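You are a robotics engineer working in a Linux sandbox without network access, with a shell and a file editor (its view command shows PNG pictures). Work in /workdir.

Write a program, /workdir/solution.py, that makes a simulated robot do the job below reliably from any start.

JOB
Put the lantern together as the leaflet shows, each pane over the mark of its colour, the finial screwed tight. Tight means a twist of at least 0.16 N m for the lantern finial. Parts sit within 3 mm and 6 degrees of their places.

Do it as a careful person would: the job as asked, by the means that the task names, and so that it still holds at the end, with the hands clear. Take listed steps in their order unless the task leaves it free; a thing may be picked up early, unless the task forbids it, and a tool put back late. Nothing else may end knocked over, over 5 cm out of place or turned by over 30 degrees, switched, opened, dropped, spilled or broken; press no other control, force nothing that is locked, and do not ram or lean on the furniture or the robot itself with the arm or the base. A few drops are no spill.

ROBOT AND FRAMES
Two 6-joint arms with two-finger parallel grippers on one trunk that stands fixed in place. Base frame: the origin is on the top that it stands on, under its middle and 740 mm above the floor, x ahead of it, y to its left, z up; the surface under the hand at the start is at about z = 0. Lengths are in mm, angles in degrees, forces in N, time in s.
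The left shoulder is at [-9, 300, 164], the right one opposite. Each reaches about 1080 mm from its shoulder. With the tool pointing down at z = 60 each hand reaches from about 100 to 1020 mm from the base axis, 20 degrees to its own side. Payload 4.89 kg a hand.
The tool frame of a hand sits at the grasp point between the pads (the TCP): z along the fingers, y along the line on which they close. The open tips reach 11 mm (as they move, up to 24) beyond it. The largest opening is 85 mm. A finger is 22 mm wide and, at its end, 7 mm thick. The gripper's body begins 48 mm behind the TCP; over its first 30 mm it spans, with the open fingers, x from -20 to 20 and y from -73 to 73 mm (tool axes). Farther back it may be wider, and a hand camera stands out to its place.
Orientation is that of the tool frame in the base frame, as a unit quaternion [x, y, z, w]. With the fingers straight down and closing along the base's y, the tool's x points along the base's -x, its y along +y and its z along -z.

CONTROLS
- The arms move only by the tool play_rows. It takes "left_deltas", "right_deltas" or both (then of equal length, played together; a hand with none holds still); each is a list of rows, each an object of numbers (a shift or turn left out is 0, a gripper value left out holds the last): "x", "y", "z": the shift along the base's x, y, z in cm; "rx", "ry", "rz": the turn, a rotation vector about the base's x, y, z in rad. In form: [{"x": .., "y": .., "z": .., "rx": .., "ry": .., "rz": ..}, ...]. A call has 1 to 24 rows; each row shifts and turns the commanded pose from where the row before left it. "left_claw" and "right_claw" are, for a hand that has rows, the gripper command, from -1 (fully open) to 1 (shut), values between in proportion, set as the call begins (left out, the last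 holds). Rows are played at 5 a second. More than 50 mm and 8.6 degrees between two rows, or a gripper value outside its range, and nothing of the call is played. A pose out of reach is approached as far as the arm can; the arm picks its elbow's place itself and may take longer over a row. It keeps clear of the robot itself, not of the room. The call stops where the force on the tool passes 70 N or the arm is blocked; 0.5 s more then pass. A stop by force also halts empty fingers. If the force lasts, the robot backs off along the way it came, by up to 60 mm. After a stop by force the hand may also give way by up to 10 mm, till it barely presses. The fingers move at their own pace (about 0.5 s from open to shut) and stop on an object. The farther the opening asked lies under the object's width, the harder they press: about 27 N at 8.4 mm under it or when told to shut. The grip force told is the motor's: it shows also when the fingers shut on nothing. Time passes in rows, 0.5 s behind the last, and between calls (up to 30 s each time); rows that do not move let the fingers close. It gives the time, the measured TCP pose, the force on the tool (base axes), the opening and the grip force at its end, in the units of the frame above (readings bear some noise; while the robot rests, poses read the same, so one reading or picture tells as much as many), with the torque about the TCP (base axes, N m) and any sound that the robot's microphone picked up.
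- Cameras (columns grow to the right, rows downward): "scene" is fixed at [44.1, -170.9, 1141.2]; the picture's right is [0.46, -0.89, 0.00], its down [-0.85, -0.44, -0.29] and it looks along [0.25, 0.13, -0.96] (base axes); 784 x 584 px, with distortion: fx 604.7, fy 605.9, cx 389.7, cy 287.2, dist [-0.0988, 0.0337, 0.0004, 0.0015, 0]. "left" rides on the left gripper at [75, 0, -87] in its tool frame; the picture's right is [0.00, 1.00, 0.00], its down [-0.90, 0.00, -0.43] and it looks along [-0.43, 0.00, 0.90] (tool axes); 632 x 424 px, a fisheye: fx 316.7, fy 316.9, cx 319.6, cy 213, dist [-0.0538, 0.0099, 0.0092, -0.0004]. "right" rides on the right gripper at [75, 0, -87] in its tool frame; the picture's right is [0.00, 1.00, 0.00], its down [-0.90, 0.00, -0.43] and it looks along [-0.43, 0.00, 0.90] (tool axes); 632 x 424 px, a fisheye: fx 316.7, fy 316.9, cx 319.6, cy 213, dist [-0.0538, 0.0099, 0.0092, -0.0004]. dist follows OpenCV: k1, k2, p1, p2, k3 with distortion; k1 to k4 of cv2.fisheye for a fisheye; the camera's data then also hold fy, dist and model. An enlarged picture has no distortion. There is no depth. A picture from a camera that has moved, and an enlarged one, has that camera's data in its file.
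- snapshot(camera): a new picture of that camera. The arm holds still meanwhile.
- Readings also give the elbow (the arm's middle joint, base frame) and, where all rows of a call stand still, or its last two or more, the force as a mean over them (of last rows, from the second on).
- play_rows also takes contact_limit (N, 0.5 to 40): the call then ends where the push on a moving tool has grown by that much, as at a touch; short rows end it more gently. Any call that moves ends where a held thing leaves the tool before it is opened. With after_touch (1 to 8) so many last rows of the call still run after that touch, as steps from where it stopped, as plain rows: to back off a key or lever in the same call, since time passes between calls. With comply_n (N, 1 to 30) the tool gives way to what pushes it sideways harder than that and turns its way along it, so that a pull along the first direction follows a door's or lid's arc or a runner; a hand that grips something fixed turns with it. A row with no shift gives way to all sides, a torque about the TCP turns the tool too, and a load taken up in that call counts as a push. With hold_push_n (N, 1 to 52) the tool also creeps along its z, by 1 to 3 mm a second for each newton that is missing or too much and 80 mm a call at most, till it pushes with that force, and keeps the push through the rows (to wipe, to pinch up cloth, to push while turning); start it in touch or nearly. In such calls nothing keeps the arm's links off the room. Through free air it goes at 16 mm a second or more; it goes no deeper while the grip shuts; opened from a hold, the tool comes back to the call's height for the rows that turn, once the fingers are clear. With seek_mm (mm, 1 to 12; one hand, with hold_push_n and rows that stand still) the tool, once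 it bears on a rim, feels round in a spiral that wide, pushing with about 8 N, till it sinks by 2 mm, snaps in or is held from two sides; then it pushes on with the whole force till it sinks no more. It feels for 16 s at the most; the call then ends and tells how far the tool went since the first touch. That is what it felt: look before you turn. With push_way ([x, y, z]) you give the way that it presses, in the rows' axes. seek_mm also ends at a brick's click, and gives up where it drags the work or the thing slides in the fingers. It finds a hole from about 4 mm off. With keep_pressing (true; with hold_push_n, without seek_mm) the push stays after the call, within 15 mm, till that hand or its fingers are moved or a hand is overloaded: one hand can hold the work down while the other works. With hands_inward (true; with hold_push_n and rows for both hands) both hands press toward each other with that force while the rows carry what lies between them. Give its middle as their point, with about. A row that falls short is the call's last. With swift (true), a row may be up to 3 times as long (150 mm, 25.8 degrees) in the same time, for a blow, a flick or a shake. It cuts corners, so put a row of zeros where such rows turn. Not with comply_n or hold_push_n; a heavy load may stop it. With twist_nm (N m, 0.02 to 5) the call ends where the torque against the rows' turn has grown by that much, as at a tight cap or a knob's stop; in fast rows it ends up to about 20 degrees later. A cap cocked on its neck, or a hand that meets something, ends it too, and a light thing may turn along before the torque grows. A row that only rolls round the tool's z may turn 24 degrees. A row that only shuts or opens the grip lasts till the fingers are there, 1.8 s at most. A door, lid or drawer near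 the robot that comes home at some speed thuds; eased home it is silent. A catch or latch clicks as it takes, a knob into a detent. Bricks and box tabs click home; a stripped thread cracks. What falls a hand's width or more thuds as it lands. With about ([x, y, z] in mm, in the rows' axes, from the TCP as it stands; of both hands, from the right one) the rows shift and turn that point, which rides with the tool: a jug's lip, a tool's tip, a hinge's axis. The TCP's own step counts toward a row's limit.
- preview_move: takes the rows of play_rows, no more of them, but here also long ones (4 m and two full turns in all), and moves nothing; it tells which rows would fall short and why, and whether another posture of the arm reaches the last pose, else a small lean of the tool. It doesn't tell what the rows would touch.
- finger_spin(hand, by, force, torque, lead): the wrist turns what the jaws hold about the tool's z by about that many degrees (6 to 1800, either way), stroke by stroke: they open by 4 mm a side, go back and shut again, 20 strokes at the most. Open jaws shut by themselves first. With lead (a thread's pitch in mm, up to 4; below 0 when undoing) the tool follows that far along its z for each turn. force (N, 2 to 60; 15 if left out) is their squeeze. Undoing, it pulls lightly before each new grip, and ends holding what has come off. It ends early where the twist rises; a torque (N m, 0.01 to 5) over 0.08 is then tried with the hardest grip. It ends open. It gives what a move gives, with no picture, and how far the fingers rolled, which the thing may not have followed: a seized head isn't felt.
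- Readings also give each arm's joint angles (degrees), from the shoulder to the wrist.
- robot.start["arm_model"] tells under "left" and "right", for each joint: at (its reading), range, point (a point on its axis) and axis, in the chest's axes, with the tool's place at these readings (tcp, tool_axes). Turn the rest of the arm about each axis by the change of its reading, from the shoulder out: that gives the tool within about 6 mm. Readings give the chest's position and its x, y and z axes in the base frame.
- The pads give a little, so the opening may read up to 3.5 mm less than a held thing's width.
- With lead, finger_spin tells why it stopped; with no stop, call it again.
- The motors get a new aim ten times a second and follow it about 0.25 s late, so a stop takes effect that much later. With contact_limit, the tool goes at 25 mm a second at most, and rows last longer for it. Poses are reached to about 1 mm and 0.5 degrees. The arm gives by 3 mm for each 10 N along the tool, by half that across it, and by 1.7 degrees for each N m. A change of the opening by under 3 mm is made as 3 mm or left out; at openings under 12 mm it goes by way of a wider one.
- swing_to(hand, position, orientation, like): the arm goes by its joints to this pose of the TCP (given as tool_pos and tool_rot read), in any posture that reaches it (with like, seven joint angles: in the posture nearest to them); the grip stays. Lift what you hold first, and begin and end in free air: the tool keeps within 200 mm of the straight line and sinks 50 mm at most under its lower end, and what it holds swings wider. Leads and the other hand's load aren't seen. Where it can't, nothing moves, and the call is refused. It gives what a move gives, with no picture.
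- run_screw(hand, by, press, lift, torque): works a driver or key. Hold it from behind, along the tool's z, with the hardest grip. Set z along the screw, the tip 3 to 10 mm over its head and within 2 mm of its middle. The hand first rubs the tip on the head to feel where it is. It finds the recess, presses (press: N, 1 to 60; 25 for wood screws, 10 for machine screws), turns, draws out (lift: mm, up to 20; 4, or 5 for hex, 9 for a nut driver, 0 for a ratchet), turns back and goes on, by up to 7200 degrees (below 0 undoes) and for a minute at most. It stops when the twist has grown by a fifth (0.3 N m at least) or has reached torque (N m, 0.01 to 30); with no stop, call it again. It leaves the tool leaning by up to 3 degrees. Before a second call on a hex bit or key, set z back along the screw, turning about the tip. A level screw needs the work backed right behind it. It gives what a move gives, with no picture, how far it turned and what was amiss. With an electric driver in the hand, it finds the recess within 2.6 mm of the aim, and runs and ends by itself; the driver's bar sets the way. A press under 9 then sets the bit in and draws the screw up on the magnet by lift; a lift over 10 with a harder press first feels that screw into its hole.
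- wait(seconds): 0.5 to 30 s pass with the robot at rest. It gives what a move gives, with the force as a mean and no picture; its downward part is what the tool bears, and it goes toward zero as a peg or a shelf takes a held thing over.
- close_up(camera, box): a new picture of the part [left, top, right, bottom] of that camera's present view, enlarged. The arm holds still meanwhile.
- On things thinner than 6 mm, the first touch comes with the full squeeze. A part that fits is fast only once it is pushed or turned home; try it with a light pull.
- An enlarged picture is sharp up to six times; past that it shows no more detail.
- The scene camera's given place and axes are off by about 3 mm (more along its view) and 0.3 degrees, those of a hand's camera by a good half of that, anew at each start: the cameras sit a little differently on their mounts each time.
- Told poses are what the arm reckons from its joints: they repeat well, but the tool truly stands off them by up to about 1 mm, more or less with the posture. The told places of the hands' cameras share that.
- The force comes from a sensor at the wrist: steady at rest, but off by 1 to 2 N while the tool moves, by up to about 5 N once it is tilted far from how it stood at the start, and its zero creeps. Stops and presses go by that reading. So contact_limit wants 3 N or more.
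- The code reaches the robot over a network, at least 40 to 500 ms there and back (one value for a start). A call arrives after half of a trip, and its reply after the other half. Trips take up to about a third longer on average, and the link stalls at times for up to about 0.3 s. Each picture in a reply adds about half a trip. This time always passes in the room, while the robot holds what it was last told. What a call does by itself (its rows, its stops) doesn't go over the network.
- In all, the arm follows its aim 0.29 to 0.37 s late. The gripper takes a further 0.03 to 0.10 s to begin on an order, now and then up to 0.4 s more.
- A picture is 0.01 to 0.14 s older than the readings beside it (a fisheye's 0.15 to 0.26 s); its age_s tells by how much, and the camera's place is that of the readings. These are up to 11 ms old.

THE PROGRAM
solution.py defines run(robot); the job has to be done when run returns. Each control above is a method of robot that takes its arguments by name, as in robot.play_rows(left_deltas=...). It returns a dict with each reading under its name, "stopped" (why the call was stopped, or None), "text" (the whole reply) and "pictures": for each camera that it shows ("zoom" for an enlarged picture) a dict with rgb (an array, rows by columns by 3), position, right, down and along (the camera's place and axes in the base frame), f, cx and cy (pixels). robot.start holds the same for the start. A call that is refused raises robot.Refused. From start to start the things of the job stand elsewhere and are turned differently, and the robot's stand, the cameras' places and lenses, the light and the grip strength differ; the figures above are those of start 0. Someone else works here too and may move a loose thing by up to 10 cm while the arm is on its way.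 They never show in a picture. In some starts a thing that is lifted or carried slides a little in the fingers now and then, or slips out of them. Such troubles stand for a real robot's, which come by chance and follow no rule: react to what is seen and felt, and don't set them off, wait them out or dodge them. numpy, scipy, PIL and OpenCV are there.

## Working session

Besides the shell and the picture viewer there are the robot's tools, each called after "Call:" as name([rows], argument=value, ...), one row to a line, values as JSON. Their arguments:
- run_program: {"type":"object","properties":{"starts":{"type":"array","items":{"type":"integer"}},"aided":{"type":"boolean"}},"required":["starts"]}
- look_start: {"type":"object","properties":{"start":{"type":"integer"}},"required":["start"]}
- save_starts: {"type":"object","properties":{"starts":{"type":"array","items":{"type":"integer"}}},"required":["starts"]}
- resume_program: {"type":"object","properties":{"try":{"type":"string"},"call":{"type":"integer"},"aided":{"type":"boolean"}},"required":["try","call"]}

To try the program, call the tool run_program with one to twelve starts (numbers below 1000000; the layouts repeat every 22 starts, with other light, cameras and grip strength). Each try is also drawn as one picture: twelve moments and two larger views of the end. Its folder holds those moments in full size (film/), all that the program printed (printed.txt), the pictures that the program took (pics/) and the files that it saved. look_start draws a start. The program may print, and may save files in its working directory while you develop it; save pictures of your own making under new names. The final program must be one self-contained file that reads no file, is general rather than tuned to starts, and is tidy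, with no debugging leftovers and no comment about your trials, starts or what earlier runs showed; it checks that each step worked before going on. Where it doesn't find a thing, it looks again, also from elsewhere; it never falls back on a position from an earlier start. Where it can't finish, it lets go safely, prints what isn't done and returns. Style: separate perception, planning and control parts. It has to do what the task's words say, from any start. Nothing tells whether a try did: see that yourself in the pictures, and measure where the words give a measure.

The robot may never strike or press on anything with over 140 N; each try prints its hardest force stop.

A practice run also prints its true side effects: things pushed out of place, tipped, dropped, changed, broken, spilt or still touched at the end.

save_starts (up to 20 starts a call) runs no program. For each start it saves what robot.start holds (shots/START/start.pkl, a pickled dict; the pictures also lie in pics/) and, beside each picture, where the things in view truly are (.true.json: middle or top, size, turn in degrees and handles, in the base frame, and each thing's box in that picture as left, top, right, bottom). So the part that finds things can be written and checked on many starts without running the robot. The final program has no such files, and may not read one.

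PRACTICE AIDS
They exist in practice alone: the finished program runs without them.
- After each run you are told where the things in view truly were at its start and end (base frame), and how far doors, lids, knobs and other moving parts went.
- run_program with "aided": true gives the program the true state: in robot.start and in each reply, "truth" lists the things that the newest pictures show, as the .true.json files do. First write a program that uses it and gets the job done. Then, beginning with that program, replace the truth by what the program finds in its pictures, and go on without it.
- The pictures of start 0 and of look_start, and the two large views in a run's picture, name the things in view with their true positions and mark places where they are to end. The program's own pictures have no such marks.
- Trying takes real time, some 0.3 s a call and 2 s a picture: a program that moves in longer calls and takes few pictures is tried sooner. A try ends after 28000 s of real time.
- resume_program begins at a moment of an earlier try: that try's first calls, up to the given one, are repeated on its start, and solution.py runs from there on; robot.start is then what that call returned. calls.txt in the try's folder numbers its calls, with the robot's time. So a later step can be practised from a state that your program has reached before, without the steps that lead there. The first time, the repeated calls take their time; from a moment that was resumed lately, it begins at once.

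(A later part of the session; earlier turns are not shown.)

```bash
cd /workdir && cat src/d_eyes.py src/e_arm.py src/f_room.py
```

```text
# ============================================================================ perception: finding and measuring

class Eyes:
    """The hand cameras, used from where the hands stand."""

    def __init__(self, robot, hands, room):
        self.robot, self.hands, self.room = robot, hands, room
        self.lenses = robot.start["pictures"]
        self.mounts = {side: inverse(hands.pose(side)) @ Camera(self.lenses[side]).pose for side in SIDES}
        self.corrections = {}    # from where a camera is told to be to where it is
        self.greys = {}

    def _view(self, side, picture):
        balls = [np.column_stack(arm.balls(self.hands.joints(name), hand_outline(self.hands.opening(name))))
                 for name, arm in self.room.arms.items()]
        return View(side, picture, self.corrections.get(side), self.greys[side], np.vstack(balls))

    def wide(self, side):
        picture = self.robot.snapshot(camera=side)["pictures"][side]
        if side not in self.greys:
            self.greys[side] = table_grey(picture)
        return self._view(side, picture)

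    def close(self, side, point, size):
        """An enlarged view that spans the size (mm) about a point."""
        camera = Camera(self.lenses[side], self.hands.pose(side) @ self.mounts[side])
        half = np.clip(size / 2 * camera.scale(point), 53 * max(unit(point - camera.eye) @ camera.pose[:3, 2], 0.5), 200)
        centre = np.clip(camera.project(point), half, camera.size - 1 - half)
        box = [int(edge) for edge in (*(centre - half), *(centre + half))]
        return self._view(side, self.robot.close_up(camera=side, box=box)["pictures"]["zoom"])

    def screen(self, without=()):
        """What may stand in front of a thing."""
        screen, load = self.room.solids(without) + self.room.trunk, self.room.load
        return screen + load.thing.kind.solids.at(self.hands.pose(load.side) @ inverse(load.grip)) if load else screen

    @staticmethod
    def _clearest(views, kind, screen, fallen=False):
        found = [(clearness, view, point) for view in views for clearness, point in hints(view, kind, screen, fallen)]
        return [(view, point) for _, view, point in sorted(found, key=lambda hint: -hint[0])[:3]]

    def discover(self, views, kind, pose, without=()):
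        """A sure fit of a kind that rests as in the pose where no other thing is known, from wide views; or None."""
        screen, patch = self.screen(without), PATCHES[kind]
        for view, point in self._clearest(views, kind, screen):
            if kind is not LEAFLET:
                view = self.close(view.side, point, max(kind.size) + 2 * patch.radius)
            fit = search(view, kind, shift(*point[:2]) @ kind.stances([pose]), patch.radius, screen)
            if fit.support > patch.support and min(fit.paint, fit.share) > 0.5 and screen.distance(kind.middle(fit.pose)) > 5:
                return fit
        return None

    def glimpse(self, views, kind):
        """Where a fallen part seems to be, from wide views; or None."""
        screen, radius = self.screen(), PATCHES[kind].radius
        for view, point in self._clearest(views, kind, screen, fallen=True):
            fit = search_fallen([self.close(view.side, point, max(kind.size) + 2 * radius)], kind, point, radius, screen)
            if fit.good and screen.distance(kind.middle(fit.pose)) > 0:
                return kind.middle(fit.pose)
        return None

    def study(self, views, kind, point):
        """A sure fit of a fallen part near a point, from close views from several sides; or None."""
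        fits = [search_fallen(views[k:] + views[:k], kind, point, 16, self.screen()) for k in range(len(views))]
        return max((fit for fit in fits if fit.good), key=lambda fit: fit.merit, default=None)

    def measure(self, side, thing, radius=12.0):
        """Fits a known thing anew, whichever way it has turned."""
        kind, (x, y, _), screen = thing.kind, thing.middle(), self.screen([thing])
        view = self.close(side, thing.middle(), 1.2 * max(kind.size) + 2 * radius)
        fit = refine([view], kind, thing.pose, shift(*thing.middle()), (3, 3, 0.3, 0, 0, 3), screen)
        if fit.support > 0.85:
            return replace(fit, paint=1.0)    # the edges alone tell that it has stayed, whatever glare hides its colours
        toppled = [kind.resting(*rest) for rest in kind.rests if abs(rest[0] - lean(thing.pose)) > 10 and not thing.fitted]
        return search(view, kind, shift(x, y) @ kind.stances([thing.pose, *toppled]), radius, screen)

    def read_rack(self, view, rack):
        """Notes which pane stands in each slot that the view shows."""
        for slot in rack.pose @ RACK_SLOTS:
            pane = self.room.pane_in(slot)
            fit = read_slot(view, slot, self.screen([pane]))
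            if fit.support > 0.55 and fit.paint > 0.2:
                if pane is None:
                    self.room.things.append(pane := Thing(fit.kind, slot, rack))
                pane.votes[fit.kind] += fit.paint * fit.share
                pane.kind = pane.votes.most_common(1)[0][0]
                face_on, along = abs(unit(view.eye - pane.middle()) @ slot[:3, 1]), (inverse(slot) @ fit.pose)[0, 3]
                if fit.share > 0.5 and face_on > 0.12 and distance(slot @ shift(along), pane.pose) > 1.5:
                    pane.pose = slot @ shift(along)
            elif pane and fit.share > 0.5:
                self.room.things.remove(pane)

    def in_hand(self):
        """Fits the held part, which may have slid and swung between the pads."""
        load = self.room.load
        kind, tool = load.thing.kind, self.hands.pose(load.side)
        pose, pinch = tool @ inverse(load.grip), tool @ shift(z=finger_reach(load.width) - 10)
        view = self.close(load.side, kind.middle(pose), 1.6 * max(kind.size) + 20)
        swing = 0.3 if kind is DOME else 3.0    # a ball's swing does not show
        guesses = [pinch @ turn("y", swung * swing) @ inverse(pinch) @ shift(z=-slid) @ pose
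                   for slid in range(-3, 22, 3) for swung in (0, -1.7, 1.7)]
        fits = [refine([view], kind, guess, pinch, (1.5, 0.7, 4, 0.7, swing, 1), Solids(), 2) for guess in guesses]
        return max(fits, key=lambda fit: fit.support - 0.02 * angle_between(fit.pose, pose))

    def confirm(self, side, thing):
        """Fits a part where it should be in the lantern."""
        view = self.close(side, thing.middle(), 1.3 * max(thing.kind.size) + 10)
        return refine([view], thing.kind, thing.pose, shift(*thing.middle()), (1.5, 1.5, 2, 1.5, 1.5, 2), self.screen([thing]), 2.5)


# ============================================================================ planning: the arms

FINGERS_DOWN = np.diag([-1.0, 1.0, -1.0, 1.0])
FULL_OPENING = 85.0
HAND_CAMERA = (75.0, 0.0, -87.0)


def finger_reach(opening):
    """How far the finger tips reach beyond the TCP."""
    return np.sqrt(57.5 ** 2 - (opening / 2 - 5.5) ** 2) - 33.0


def hand_balls(opening):
    """Balls (x, y, z, radius) in the tool frame that fill the hand."""
    tip, pad = finger_reach(opening), opening / 2
    balls = [(0, 0, z, 42) for z in (-285, -242, -200, -160)]
    balls += [(0, 0, -122, 39), (83, 0, -101, 22), (55, 0, -118, 12), (-42, 0, -103, 27), (0, 0, -70, 24)]
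    for side in (-1, 1):
        balls += [(x, side * (pad + 3.5), tip - 4, 4) for x in (-7, 7)]
        balls += [(x, side * (pad + 6), tip - z, 7) for x in (-4.5, 4.5) for z in (13, 24, 35)]
        balls += [(0, side * (pad + 16), tip - 50, 16), (0, side * (pad / 2 + 35), -58, 16), (0, side * 55, -80, 17)]
    return np.array(balls, float)


def hand_outline(opening):
    """Balls that cover the whole hand in the pictures of its camera."""
    links = [(x, side * y, z, radius) for side in (-1, 1) for x, y, z, radius in (
        (6, opening / 2 + 12, finger_reach(opening) - 49, 17), (8, opening / 4 + 42, -64, 13),
        (8, opening / 4 + 12, -56, 17), (8, 20, -73, 20))]
    return np.vstack([hand_balls(opening), links])


class Arm:
    """Closed-form kinematics of one arm, elbow up, and the balls that fill its links."""

    UPPER, FORE, OFFSET, WRIST, TOOL = 425.0, 392.0, 134.0, 100.0, 242.0

    def __init__(self, model, chest):
        self.base = np.array(model["point"][0]) + chest
        self.side = np.sign(self.base[1])
        self.limits = np.delete(np.array(model["range"]), 2, axis=0)

    def _plane(self, first_joint):
        bearing = np.radians(-self.side * first_joint)
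        ahead = np.stack([np.cos(bearing), np.sin(bearing), 0 * bearing], -1)
        return ahead, self.side * np.cross(ahead, UP)

    def joints(self, poses):
        """The joint angles for tool poses; NaN where a pose is out of reach."""
        tool_x, tool_z = poses[..., :3, 0], poses[..., :3, 2]
        wrist = poses[..., :3, 3] - self.TOOL * tool_z - self.base
        with np.errstate(invalid="ignore"):
            out = np.sqrt(wrist[..., 0] ** 2 + wrist[..., 1] ** 2 - self.OFFSET ** 2)
            pan = -self.side * np.arctan2(wrist[..., 1], wrist[..., 0]) - np.arctan2(self.OFFSET, out)
            ahead, inward = self._plane(np.degrees(pan))
            link = unit(self.side * np.cross(inward, tool_z))
            link_out, link_up = (link * ahead).sum(-1), link[..., 2]
            r, z = out - self.WRIST * link_out, wrist[..., 2] - self.WRIST * link_up
            elbow = np.arccos((r * r + z * z - self.UPPER ** 2 - self.FORE ** 2) / (2 * self.UPPER * self.FORE))
            lift = np.arctan2(r, z) - np.arctan2(self.FORE * np.sin(elbow), self.UPPER + self.FORE * np.cos(elbow))
            pitch = lift + elbow + np.arctan2(link_up, link_out)
            swing = np.arccos(np.clip((tool_z * inward).sum(-1), -1.0, 1.0))
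            roll = np.arctan2(self.side * (tool_x * np.cross(tool_z, link)).sum(-1), -(tool_x * link).sum(-1))
        middle = self.limits.mean(1)
        return wrap(np.degrees(np.stack([pan, lift, elbow, pitch, swing, roll], -1)) - middle) + middle

    def _chain(self, joints):
        ahead, inward = self._plane(joints[..., 0])
        _, lift, elbow, pitch, swing, roll = np.moveaxis(np.radians(joints), -1, 0)[..., None]
        upper = self.UPPER * (np.sin(lift) * ahead + np.cos(lift) * UP)
        fore = self.FORE * (np.sin(lift + elbow) * ahead + np.cos(lift + elbow) * UP)
        link = np.cos(pitch - lift - elbow) * ahead + np.sin(pitch - lift - elbow) * UP
        tool_z = np.cos(swing) * inward + np.sin(swing) * self.side * np.cross(link, inward)
        tool_x = -np.cos(roll) * link + np.sin(roll) * self.side * np.cross(tool_z, link)
        poses = np.zeros(joints.shape[:-1] + (4, 4))
        poses[..., :3, :3] = np.stack([tool_x, np.cross(tool_z, tool_x), tool_z], -1)
        poses[..., :3, 3] = self.base + upper + fore + self.OFFSET * inward + self.WRIST * link + self.TOOL * tool_z
        poses[..., 3, 3] = 1.0
        return poses, np.stack([upper, fore, inward, link], -2)

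    def poses(self, joints):
        return self._chain(joints)[0]

    def posture(self, pan, out, height):
        """Fingers down, that far out and high, with the first joint at pan and the last at zero."""
        joints = self.joints(shift(self.base[0] + out, self.base[1] - self.side * self.OFFSET, height) @ FINGERS_DOWN)
        return np.r_[pan, joints[1:]]

    @staticmethod
    def strain(joints):
        """How near the elbow and the wrist are to the ends of their ranges."""
        return ((joints[..., [2, 4, 5]] - (84, 90, 0)) ** 2 / np.square((72, 68, 171))) ** 3 @ np.ones(3)

    # Shares of the upper arm and forearm, mm inward, mm along the wrist link, radius.
    LINK_BALLS = np.array(
        [(0, 0, w, 0, r) for w, r in ((0, 60), (45, 60), (90, 62), (134, 86), (158, 62))]
        + [(s, 0, 138, 0, 54) for s in np.linspace(0.15, 0.88, 7)]
        + [(1, 0, w, 0, 60) for w in (0, 50, 100, 155)]
        + [(1, s, 7, 0, 42) for s in np.linspace(0.15, 0.9, 7)]
        + [(1, 1, w, 0, 43) for w in (-10, 35, 80)]
        + [(1, 1, 134, a, 43) for a in (-15, 40)], float)

    def balls(self, joints, hand):
        """Centres and radii of the balls of the links, then of the given balls of the hand."""
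        poses, vectors = self._chain(joints)
        centres = np.concatenate([self.base + self.LINK_BALLS[:, :4] @ vectors, carry(poses, hand[:, :3])], -2)
        return centres, np.r_[self.LINK_BALLS[:, 4], hand[:, 3]]


# ============================================================================ planning: ways through the room

SIDES = ("left", "right")
WALL_X = 740.0
JOINT_MARGIN = 4.0
ALL_PANS = np.arange(-170.0, 171.0, 2.0)


def other(side):
    return SIDES[1 - SIDES.index(side)]


def gap_between(centres, radii, other_centres, other_radii):
    """The narrowest gap between two sets of balls."""
    squares = ((centres ** 2).sum(-1)[..., None] + (other_centres ** 2).sum(-1)[..., None, :]
               - 2 * centres @ np.swapaxes(other_centres, -1, -2))
    return (np.sqrt(np.maximum(squares, 0.0)) - radii[:, None] - other_radii).min((-1, -2))


@dataclass
class Load:
    side: str
    thing: Thing
    grip: np.ndarray
    doubtful: bool = False    # it may sit askew in the fingers

    @property
    def width(self):
        return span(self.thing.kind, self.grip)


class Room:
    """Everything that the arms have to keep clear of, and ways that do so."""

    SHOULDER, UPPER_ARM, FOREARM = 5, 12, 23    # where these end among an arm's balls

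    def __init__(self, start):
        chest = np.array(start["chest position"])
        self.arms = {side: Arm(start["arm_model"][side], chest) for side in SIDES}
        self.hands = dict.fromkeys(SIDES, hand_balls(FULL_OPENING))    # with what they carry
        self.things, self.load = [], None
        self.lost_at = None    # where a part was last known to be
        self.table = None    # the part of it that things were seen to stand on, once the tall ones are known
        self.trunk = (Solids.cylinder(HERE, 50, (0, 90)) + Solids.box(HERE, (-120, 64), (-31, 31), (80, 112))
                      + Solids.cylinder(shift(-20, 0, 100) @ turn("y", -12.8), 26, (0, 690))
                      + Solids.box(HERE, (-210, -60), (-70, 70), (750, 1100)))
        for arm in self.arms.values():
            foot = shift(*arm.base[:2])
            self.trunk += Solids.cylinder(foot, 76, (0, 60)) + Solids.cylinder(foot, 61, (0, 232))

    def all_of(self, kind):
        return [thing for thing in self.things if thing.kind is kind]

    def loose(self, kind):
        return [thing for thing in self.all_of(kind) if not thing.fitted]

    def solids(self, without=()):
        return sum((thing.solids() for thing in self.things if thing not in without), Solids())

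    def outline_table(self):
        feet = [thing.solids().rims()[:, :2] for thing in self.things] + [self.trunk.poses[self.trunk.rounds, :2, 3]]
        self.table = Delaunay(np.vstack(feet))

    def group(self, thing):
        """A thing with all that it carries or is carried by."""
        carrier = thing.carrier or thing
        return [member for member in self.things if carrier in (member, member.carrier)]

    def relocate(self, thing, pose):
        change = pose @ inverse(thing.pose)
        for member in self.group(thing):
            member.pose = change @ member.pose

    def pane_in(self, slot):
        panes = (thing for thing in self.things if thing.kind in PANES.values() and thing.carrier)
        return next((pane for pane in panes if distance(pane.pose, slot) < 22), None)

    def take(self, side, thing, grip):
        self.things.remove(thing)
        self.load, thing.carrier = Load(side, thing, grip), None
        rims = carry(inverse(grip), thing.kind.solids.rims())
        self.hands[side] = np.vstack([hand_balls(self.load.width), np.pad(rims, ((0, 0), (0, 1)), constant_values=2)])

    def let_go(self, pose, carrier=None):
        """Notes that the hand is empty, and where it has left its load."""
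        load, self.load = self.load, None
        self.hands[load.side] = hand_balls(load.width + NARROW_LEEWAY)
        load.thing.pose, load.thing.carrier = pose, carrier
        self.things.append(load.thing)

    def lose(self, thing):
        self.things.remove(thing)
        self.lost_at = thing.middle() * (1, 1, 0)

    def clearance(self, side, joints, hand=None, solids=None):
        """For each posture, the room to spare from things, the table and the robot's own body."""
        arm = self.arms[side]
        usable = ((joints > arm.limits[:, 0] + JOINT_MARGIN) & (joints < arm.limits[:, 1] - JOINT_MARGIN)).all(-1)
        usable &= (joints[..., 2] > 12) & (joints[..., 2] < 156) & (np.abs(joints[..., 4] - 90) < 68)
        spare = np.full(usable.shape, -np.inf)
        if not usable.any():
            return spare
        centres, radii = arm.balls(joints[usable], self.hands[side] if hand is None else hand)
        margins = np.full(len(radii), 1.5)
        margins[:self.FOREARM] = 8
        margins[:self.SHOULDER] = 0
        gaps = (solids or self.solids()).distance(centres) - margins
        gaps = np.minimum(gaps, np.minimum(WALL_X - centres[..., 0], centres[..., 2] + np.where(radii > 10, -4, 30)))
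        far = slice(self.SHOULDER, None)
        gaps[:, far] = np.minimum(gaps[:, far], self.trunk.distance(centres[:, far]) - 11)
        own = gap_between(centres[:, :self.UPPER_ARM], radii[:self.UPPER_ARM], centres[:, self.FOREARM:], radii[self.FOREARM:])
        spare[usable] = np.minimum((gaps - radii).min(1), own - 28)
        return spare

    def from_other(self, side, joints, other_joints):
        """For each posture, the room to spare from the other arm in the given posture."""
        return gap_between(*self.arms[side].balls(joints, self.hands[side]),
                           *self.arms[other(side)].balls(other_joints, self.hands[other(side)])) - 25

    def shoulder_gaps(self, side, pans, solids):
        """For each angle of the first joint, the room between the shoulder and the solids."""
        centres, radii = self.arms[side].balls(np.outer(pans, np.eye(6)[0]), self.hands[side])
        return (solids.distance(centres[:, :self.SHOULDER]) - radii[:self.SHOULDER]).min(1)

    def pans(self, side, now):
        """The range that the first joint can turn through before the shoulder meets a thing."""
        if self.table is None:
            return now, now
        gaps = self.shoulder_gaps(side, np.r_[now, ALL_PANS], self.solids())
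        blocked = ALL_PANS[gaps[1:] < min(gaps[0], 0.0)]
        return blocked[blocked < now].max(initial=-160.0) + 2, blocked[blocked > now].min(initial=160.0) - 2

    def _swing(self, side, start, goal):
        """The postures along a move by the joints, at most one row apart."""
        poses = self.arms[side].poses(np.linspace(start, goal, 21))
        rows = np.maximum(distance(poses[:-1], poses[1:]) / 40, angle_between(poses[:-1], poses[1:]) / 7.4) + 1e-6
        along = np.r_[0.0, np.cumsum(rows)]
        share = np.interp(np.linspace(0, along[-1], int(np.ceil(along[-1])) + 1), along, np.linspace(0, 1, 21))
        return start + share[:, None] * (goal - start)

    def _detours(self, side, start, goal):
        """Lists of postures to pass between two others, the short ways first."""
        arm = self.arms[side]
        ends = arm.poses(np.array([start, goal]))
        yield []
        for height in ends[:, 2, 3].max() + np.array([0, 40, 90, 160, 250]):
            raised = ends.copy()
            raised[:, 2, 3] = height
            yield list(arm.joints(raised))
        for height, out in itertools.product((330, 450, 580), (400, 280, 560)):
            raised = ends.copy()
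            raised[:, 2, 3] = np.maximum(np.minimum(raised[:, 2, 3] + 100, height), raised[:, 2, 3])
            first, last = arm.joints(raised)
            drawn_in = arm.posture(0, out, height)
            yield [first] + [np.r_[end[0], drawn_in[1:5], end[5]] for end in (first, last)] + [last]
            yield [np.r_[end[0], drawn_in[1:5], end[5]] for end in (start, goal)]

    def route(self, side, start, goal, other_joints):
        """Postures that lead from start to goal clear of everything, or None."""
        def spare(joints):
            return np.minimum(self.clearance(side, joints, solids=solids), self.from_other(side, joints, other_joints))

        solids = self.solids()
        at_start, at_goal = spare(np.array([start, goal]))
        if not at_goal > min(at_start - 2, 0):
            return None
        fallback = None
        for vias in self._detours(side, start, goal):
            corners = [start, *vias, goal]
            if np.isnan(corners).any():
                continue
            way = np.concatenate([self._swing(side, a, b)[1:] for a, b in zip(corners, corners[1:])
                                  if np.abs(a - b).max() > 0.2] or [goal[None]])
            fine = np.stack([(np.vstack([start, way[:-1]]) + way) / 2, way], 1).reshape(-1, 6)
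            count = np.arange(len(fine))
            room = spare(fine)
            if (room > np.minimum(20, np.minimum(at_start + 3 * count, at_goal + 3 * count[::-1]) - 2)).all():
                return way
            merit = np.minimum(room, 20).mean()
            if room.min() > min(at_start, at_goal, 2) - 2 and (fallback is None or merit > fallback[0] + 1):
                fallback = merit, way
        return fallback and fallback[1]
```

```bash
cd /workdir && cat src/g_plan.py src/h_control.py
```

```text
# ============================================================================ planning: grips and moves

GRIP_TILTS = (0, 15, 30, 40, 45, 50, 60, 75, 90, 105, 120, 135, 180)    # of the hand against the part's axis
EDGE_TILTS = (40, 50, 70, 90)
NARROW_LEEWAY, WIDE_LEEWAY = 9.0, 20.0    # how much wider than a part the fingers open, at least and where there is room
HALF_FINGER = 11.0


def grips(kind):
    """The ways to hold a part, as poses of the tool in the part's frame."""
    handling = HANDLING[kind]
    for tilt, flip in itertools.product(GRIP_TILTS, (0, 180)):
        pinch = (kind.size[1] - handling.pinch if tilt > 120 and kind is CUP else handling.pinch) * UP
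        slants = {pitch: np.radians(pitch - tilt) for pitch, _ in kind.rests if abs(pitch - tilt) <= handling.slant}
        depths = [(carry(kind.resting(pitch, 0), [pinch])[0, 2] - 2 - HALF_FINGER * abs(np.sin(slant))) / np.cos(slant)
                  for pitch, slant in slants.items()]
        if depths:
            yield (shift(*pinch) @ turn("y", -tilt) @ FINGERS_DOWN @ turn("z", flip)
                   @ shift(z=min(*depths, 10.0) - finger_reach(handling.width)))
    for tilt, flip in itertools.product(EDGE_TILTS, (0, 180)) if kind in PANES.values() else ():
        corner = turn("z", -90) @ shift(3.5, 0, 75)    # of the finger tips: a little beyond the pane's far face
        yield (corner @ turn("y", -tilt) @ shift(-HALF_FINGER) @ FINGERS_DOWN @ turn("z", flip)
               @ shift(z=-finger_reach(kind.size[0])))


@dataclass(eq=False)
class Place:
    """Where a thing may rest, in any of several poses."""
    poses: np.ndarray
    carrier: Thing = None
    cost: float = 0.0

    @property
    def final(self):
        return self.carrier is not None and self.carrier.kind is FRAME


@dataclass(eq=False)
class Hold:
    """How a hand holds a thing at a place, and the straight way out from there."""
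    side: str
    grip: np.ndarray
    place: Place
    pose: np.ndarray
    lift: np.ndarray
    postures: np.ndarray
    opening: float
    cost: float


class Planner:
    """Plans for the room and the arms as they are at one moment."""

    def __init__(self, room, postures):
        self.room, self.postures = room, postures
        self.pans = {side: room.pans(side, postures[side][0]) for side in SIDES}
        self.parkings = functools.cache(self._parkings)

    def _parkings(self, side):
        """Postures in which an arm can wait: the present one, then others from its own side inward."""
        now, (low, high) = self.postures[side], self.pans[side]
        low, high = min(max(low, -75), high), max(min(high, 75), low)
        options = np.array([self.room.arms[side].posture(pan, out, height)
                            for pan in np.linspace(low, high, int((high - low) / 15) + 2)
                            for out, height in ((380, 380), (270, 520), (460, 640), (180, 640))])
        options[:, 5] = np.clip(now[5], -90, 90)
        return [now, *options[self.room.clearance(side, options) > 0]]

    def homes(self, side):
        """Postures to withdraw to, the best first."""
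        return sorted(self.parkings(side)[1:], key=lambda parking: np.abs(parking - (-20, -15, 98, 0, 0, 0))[:3].sum())

    def other_can_yield(self, side, postures):
        return any(self.room.from_other(side, postures, parking).min() > 0 for parking in self.parkings(other(side)))

    def journey(self, side, goal, onward=()):
        """A way for the other arm to step aside, and one to the goal, from which the onward postures are free."""
        here, (there, *parkings) = self.postures[side], self.parkings(other(side))
        needed, passed = np.vstack([goal, *onward]), np.linspace(here, goal, 12)

        def merit(parking):
            spare = [min(self.room.from_other(side, postures, parking).min(), 150) for postures in (needed, passed)]
            return sum(spare) - 0.2 * np.abs(parking - there).max()

        for parking in [there, *sorted(parkings, key=merit, reverse=True)[:10]]:
            if self.room.from_other(side, needed, parking).min() > 0:
                way = self.room.route(side, here, goal, parking)
                if way is not None:
                    aside = way[:0] if parking is there else self.room.route(other(side), there, parking, here)
                    if aside is not None:
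                        return aside, way
        return None

    def _reachable(self, side, postures, hand=None, solids=None):
        low, high = self.pans[side]
        within = (postures[..., :1] >= low) & (postures[..., :1] <= high)
        return self.room.clearance(side, np.where(within, postures, np.nan), hand, solids)

    def viewpoints(self, side, point, away):
        """Postures that show the point to a hand from that far away, each unlike the ones before."""
        load = self.room.load
        back = shift(-100 if load and load.side == side and load.thing.kind is ROOF else 0, 0, -away)
        for slant in (0, 30, 55):
            tools = np.array([shift(*point) @ turn("z", yaw) @ turn("y", slant) @ FINGERS_DOWN @ turn("z", roll) @ back
                              for yaw in range(0, 360, 30) for roll in ((0, 90, 180, 270) if slant else (0,))])
            postures = self.room.arms[side].joints(tools)
            usable = [k for k in np.flatnonzero(self._reachable(side, postures) > 0) if self.other_can_yield(side, postures[[k]])]
            chosen = sorted(usable, key=lambda k: np.abs(postures[k] - self.postures[side]).max())[:1]
            while len(chosen) < min(3, len(usable)):
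                chosen.append(max(usable, key=lambda k: angle_between(tools[chosen], tools[k]).min()))
            yield from postures[chosen]

    def hold(self, thing, place, side, grip):
        """The best way for a hand to have the thing at a place with that grip, or None."""
        kind, handling, arm = thing.kind, HANDLING[thing.kind], self.room.arms[side]
        poses = place.poses[180 - lean(place.poses @ grip) < (handling.tilt if place.final else handling.slant) + 4]
        if not len(poses):
            return None
        tools, width = poses @ grip, span(kind, grip)
        solids, body = self.room.solids(without=[thing]), kind.solids.at(poses[0])
        around = self.room.solids(without=[thing, *self.room.all_of(LEAFLET)])
        top = (around if place.final else around + body).top(kind.middle(poses[0]), 110)
        lifts = np.tile(max(70.0, top + 22 - body.rims()[:, 2].min()) * UP, (len(poses), 1))
        if lean(tools).min() < 175 and not place.final and not by_edges(kind, grip):
            lifts = np.vstack([lifts, tools[:, :3, 2] * lifts[:, 2:] / tools[:, 2:3, 2]])
            poses, tools = np.vstack([poses, poses]), np.vstack([tools, tools])
        lines = twist(np.pad(np.linspace(0 * lifts, lifts, 4).reshape(-1, 3), ((0, 0), (0, 3)))).reshape(4, -1, 4, 4) @ tools
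        postures, hand = arm.joints(lines), hand_balls(width + NARROW_LEEWAY)
        hand[:, 2] -= 4 * by_edges(kind, grip)    # there the tips may touch what the pane lies on
        spare = self._reachable(side, postures, hand, solids).min(0)
        openings = width + np.clip(NARROW_LEEWAY + 2 * spare - 4, NARROW_LEEWAY, WIDE_LEEWAY)
        holds = []
        for k in np.flatnonzero((spare > 0) & (np.ptp(postures[..., 5], axis=0) < 90)):
            hidden = not place.final and solids.hide(kind.middle(poses[k])[None], carry(lines[-1, k], [HAND_CAMERA]))[0]
            across = max(0.0, -arm.side * tools[k, 1, 3])
            cost = (0.6 * (180 - lean(tools[k])) + across / 30 + np.hypot(*lifts[k, :2]) / 40 + 15 * hidden - min(spare[k], 18)
                    + 15 * arm.strain(postures[:, k]).max() + np.abs(postures[-1, k] - self.postures[side]).max() / 60)
            holds.append(Hold(side, grip, place, poses[k], shift(*lifts[k]), postures[:, k], openings[k], cost))
        holds.sort(key=lambda hold: hold.cost)
        return next((hold for hold in holds if self.other_can_yield(side, hold.postures)), None)

    def frame_drag(self):
        """If the frame stands where a shoulder has to pass: a hold in its socket, and the shortest drag that clears it."""
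        frame = self.room.all_of(FRAME)[0]
        others = self.room.solids(without=[frame]) + self.room.trunk

        def shoulder_gap(drag):
            return min(self.room.shoulder_gaps(side, ALL_PANS, frame.solids().at(drag)).min() for side in SIDES)

        if shoulder_gap(HERE) > 0:
            return None
        grip = shift(z=HANDLING[FRAME].pinch) @ FINGERS_DOWN @ shift(z=-finger_reach(0))
        place = Place(np.array([frame.pose @ turn("z", 45 * k) for k in range(8)]))
        holds = sorted(filter(None, (self.hold(frame, place, side, grip) for side in SIDES)), key=lambda hold: hold.cost)
        for length, bearing in itertools.product(range(10, 40, 5), np.radians(range(0, 360, 10))):
            drag = shift(length * np.cos(bearing), length * np.sin(bearing))
            if shoulder_gap(drag) > 6 and others.distance(frame.solids().at(drag).rims()).min() > 12:
                for hold in holds:
                    if self.hold(frame, Place((drag @ hold.pose)[None]), hold.side, grip):
                        return hold, drag
        return None

    def seats(self, kind):
        """The free places for a part in the lantern."""
        handling, frame = HANDLING[kind], self.room.all_of(FRAME)[0]
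        base = self.room.all_of(handling.base)[0].pose @ shift(z=handling.seat)
        if kind not in PANES.values():
            return [Place(kind.alike(base), frame)]
        grooves = [base @ turn("z", 45 * k) @ shift(GROOVE_APOTHEM) @ turn("z", 90)
                   for k, colour in enumerate(MARK_COLOURS) if PANES[colour] is kind]
        return [Place(kind.alike(groove), frame) for groove in grooves if not self.room.pane_in(groove)]

    def stopovers(self, thing):
        """Places where a part can be set down, to be taken anew in another way or by the other hand."""
        kind, solids = thing.kind, self.room.solids(without=[thing])
        racks = self.room.all_of(RACK) if kind in PANES.values() else []
        places = [Place(kind.alike(slot), rack) for rack in racks for slot in rack.pose @ RACK_SLOTS if not self.room.pane_in(slot)]
        stances = [HERE][len(racks):] + [turn("z", yaw) @ kind.resting(pitch, spin) for pitch, spin in kind.rests
                                         for yaw in range(0, int(kind.period) or 360, 30) if 0 < pitch <= 90]
        points = spread(np.arange(150, 700, 20), np.arange(-700, 700, 20), [15])
        points = points[(self.room.table.find_simplex(points[:, :2]) >= 0)]
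        elbow_room = np.minimum((solids + self.room.trunk).distance(points) - max(kind.size) / 2, 100)
        from_bases = np.array([np.linalg.norm(points[:, :2] - arm.base[:2], axis=1) for arm in self.room.arms.values()])
        costs = (100 - elbow_room) / 4 + np.abs(from_bases - 480).min(0) / 20 + np.linalg.norm(points - thing.middle(), axis=1) / 60
        costs[elbow_room < 25] = np.inf
        for _ in range(8):
            best = costs.argmin()
            if np.isfinite(costs[best]):
                places += [Place(kind.alike(shift(*points[best, :2]) @ stance), cost=costs[best]) for stance in stances]
                costs[np.linalg.norm(points - points[best], axis=1) < 90] = np.inf
        return places

    def _mover(self, thing):
        """A function that gives the cheapest single move of the thing from a place to one of some others."""
        options = list(grips(thing.kind))
        hold = functools.cache(lambda place, side, k: self.hold(thing, place, side, options[k]))

        def cheapest(origin, targets):
            moves = [(source.cost + target.cost + place.cost, source)
                     for side in SIDES for k in range(len(options)) for place in targets
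                     if (target := hold(place, side, k)) and (source := hold(origin, side, k))]
            return min(moves, key=lambda move: move[0], default=None)
        return cheapest

    def _stages(self, thing, cheapest):
        """The seats, then the places one move away from those, and so on."""
        stage, rest = self.seats(thing.kind), None
        while stage:
            yield stage
            rest = self.stopovers(thing) if rest is None else rest
            moves = {place: move for place in rest if (move := cheapest(place, stage))}
            for place, move in moves.items():
                place.cost += move[0]
            rest = [place for place in rest if place not in moves]
            stage = sorted(moves, key=lambda place: place.cost)

    def first_move(self, things):
        """The first of the fewest moves that fit one of the things: that thing and the hold to take it with; or None."""
        movers = [self._mover(thing) for thing in things]
        origins = [Place(thing.kind.alike(thing.pose)) for thing in things]
        for stages in itertools.zip_longest(*map(self._stages, things, movers), fillvalue=[]):
            moves = [(move[0], thing, move[1]) for thing, cheapest, origin, stage in zip(things, movers, origins, stages)
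                     if (move := cheapest(origin, stage))]
            if moves:
                return min(moves, key=lambda move: move[0])[1:]
        return None

    def next_hold(self, onward=True):
        """Where best to bring the thing in the hand: on towards its seat, or just down; or None."""
        load = self.room.load
        stages = self._stages(load.thing, self._mover(load.thing)) if onward else [self.stopovers(load.thing)]
        for stage in stages:
            holds = [hold for place in stage if (hold := self.hold(load.thing, place, load.side, load.grip))]
            if holds:
                return min(holds, key=lambda hold: hold.cost + hold.place.cost)
        return None


# ============================================================================ control

REAR_PAN = 45.0    # from there on the shoulder is behind its own base, where nothing stands
FOLDED = (-45, 65, 20, 90, 0)    # the other joints, with the hand high over the base
LIGHT_PUSH, FIRM_PUSH = 5.0, 12.0    # N


class Setback(Exception):
    """A step that did not go as planned and is worth another attempt."""


class Stuck(Exception):
    """A step that cannot be carried out as things stand."""


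class Hands:
    """The robot's controls, in poses instead of rows."""

    def __init__(self, robot):
        self.robot = robot
        self.reading = robot.start

    def pose(self, side):
        pose = shift(*self.reading[f"{side}_tool_pos"])
        pose[:3, :3] = Rotation.from_quat(self.reading[f"{side}_tool_rot"]).as_matrix()
        return pose

    def joints(self, side):
        return np.delete(np.array(self.reading[f"{side}_joint angles"], float), 2)

    def opening(self, side):
        return float(self.reading[f"{side}_width"])

    def _play(self, side, rows, opening=None, **options):
        if opening is not None:
            options[f"{side}_claw"] = float(np.clip(1 - opening / 42.5, -1, 1))
        self.reading = self.robot.play_rows(**{f"{side}_deltas": rows}, **options)
        return self.reading["stopped"]

    def follow(self, side, poses, opening=None, **options):
        """Takes the tool through the poses and tells why it was stopped, if it was."""
        for batch in np.array_split(poses, (len(poses) + 19) // 20):
            now = self.pose(side)
            batch = np.concatenate([now[None], blend(now, batch[0], 48.0, 8.4), batch[1:]])
            shifts = np.diff(batch[:, :3, 3], axis=0) / 10
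            turns = Rotation.from_matrix(batch[1:, :3, :3] @ np.swapaxes(batch[:-1, :3, :3], 1, 2)).as_rotvec()
            rows = [dict(zip(("x", "y", "z", "rx", "ry", "rz"), map(float, row))) for row in np.hstack([shifts, turns])]
            if stopped := self._play(side, (rows + [{}, {}])[:24], opening, **options):
                return stopped
        return None

    def move(self, side, goal, step=20.0, **options):
        return self.follow(side, blend(self.pose(side), goal, step), **options)

    def swing(self, side, pose, joints):
        """Goes to a pose by the joints, into the posture nearest to the given one."""
        self.reading = self.robot.swing_to(hand=side, position=pose[:3, 3].tolist(), like=np.insert(joints, 2, 0.0).tolist(),
                                           orientation=Rotation.from_matrix(pose[:3, :3]).as_quat().tolist())
        return self.reading["stopped"]

    def grip(self, side, opening):
        self._play(side, [{}] * 4, opening)
        return self.opening(side)

    def spin(self, side, degrees, torque):
        """Screws what is between the fingers in, or out; tells whether the torque was reached."""
        self.reading = self.robot.finger_spin(hand=side, by=degrees, force=15, torque=torque,
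                                              lead=float(np.sign(degrees)) * THREAD_PITCH)
        return "torque asked" in (self.reading["stopped"] or "")


class Mover:
    """Moves the arms along planned ways, and notices when a held part is lost."""

    def __init__(self, hands, room):
        self.hands, self.room = hands, room

    def planner(self):
        return Planner(self.room, {side: self.hands.joints(side) for side in SIDES})

    def check(self, stopped):
        load = self.room.load
        if load and self.hands.opening(load.side) < max(1.0, load.width - 8):
            self.room.let_go(self.hands.pose(load.side) @ inverse(load.grip))
            self.room.lose(load.thing)
            raise Setback("it slipped out of the fingers")
        if stopped:
            raise Setback(stopped)

    def try_to_go(self, side, goal, onward=(), opening=None):
        """Brings an arm into a posture, if there is a way, with the other arm clear of the onward ones too."""
        if opening is not None:
            self.room.hands[side] = hand_balls(opening)
        journey = self.planner().journey(side, goal, onward)
        if journey is None:
            return False
        aside, way = journey
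        if len(aside):
            self.check(self.hands.follow(other(side), self.room.arms[other(side)].poses(aside)))
        self.check(self.hands.follow(side, self.room.arms[side].poses(way), opening))
        return True

    def rise(self, side):
        """Lifts a hand over everything; an arm that is bent over backwards comes up and to the front."""
        arm, now, pose = self.room.arms[side], self.hands.joints(side), self.hands.pose(side)
        if np.abs(arm.joints(pose) - now).max() < 10:
            self.try_to_go(side, arm.joints(shift(z=max(0, 370 - pose[2, 3])) @ pose))
            return
        pan = min(now[0], REAR_PAN)
        for joints in np.array([(now[0], *FOLDED), (pan, *FOLDED), arm.posture(pan, 250, 520)]):
            self.check(self.hands.swing(side, arm.poses(joints), joints))

    def go(self, hold, opening=None):
        """Brings a hand to the upper end of a hold's straight way."""
        for _ in range(2):
            if self.try_to_go(hold.side, hold.postures[-1], hold.postures, opening):
                return
            self.withdraw()
        raise Setback("there is no free way")

    def withdraw(self):
        for side in sorted(SIDES, key=lambda side: -self.hands.joints(side)[0]):
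            any(self.try_to_go(side, home) for home in self.planner().homes(side)[:4])

    def slide(self, side, goal, step=15.0):
        self.check(self.hands.move(side, goal, step))

    def feel(self, side, goal, step=3.0, push=LIGHT_PUSH):
        """Moves gently towards the goal and tells whether something was touched on the way."""
        stopped = self.hands.move(side, goal, step, contact_limit=push)
        touched = "as much as was asked" in (stopped or "")
        self.check(None if touched else stopped)
        return touched

    def sink(self, side, goal, guide):
        """Lowers a held part until it rests, more firmly if it binds in its guide; tells how far above the goal it is."""
        aim, height, push = shift(z=-3) @ goal, np.inf, LIGHT_PUSH
        while True:
            touched, before = self.feel(side, aim, 1.1, push), height
            now = self.hands.pose(side)
            height = now[2, 3] - goal[2, 3]
            stalled = height > before - 1.5
            if not touched or height < 1.5 or stalled and (push == FIRM_PUSH or not 4 < height < guide - 3):
                return height
            aim, push = shift(z=-3 - height) @ now, FIRM_PUSH if stalled else push

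    def hop(self, side, goal):
        """Lifts a part off a rim and brings it over the goal, just as high."""
        raised = shift(z=3) @ self.hands.pose(side)
        self.slide(side, raised)
        self.feel(side, shift(z=raised[2, 3] - goal[2, 3]) @ goal, 1.0)

    @contextlib.contextmanager
    def reaching(self, side, above):
        """Begins at a pose and goes straight back to it, whatever happens below."""
        self.slide(side, above)
        try:
            yield
        finally:
            self.slide(side, above)
```

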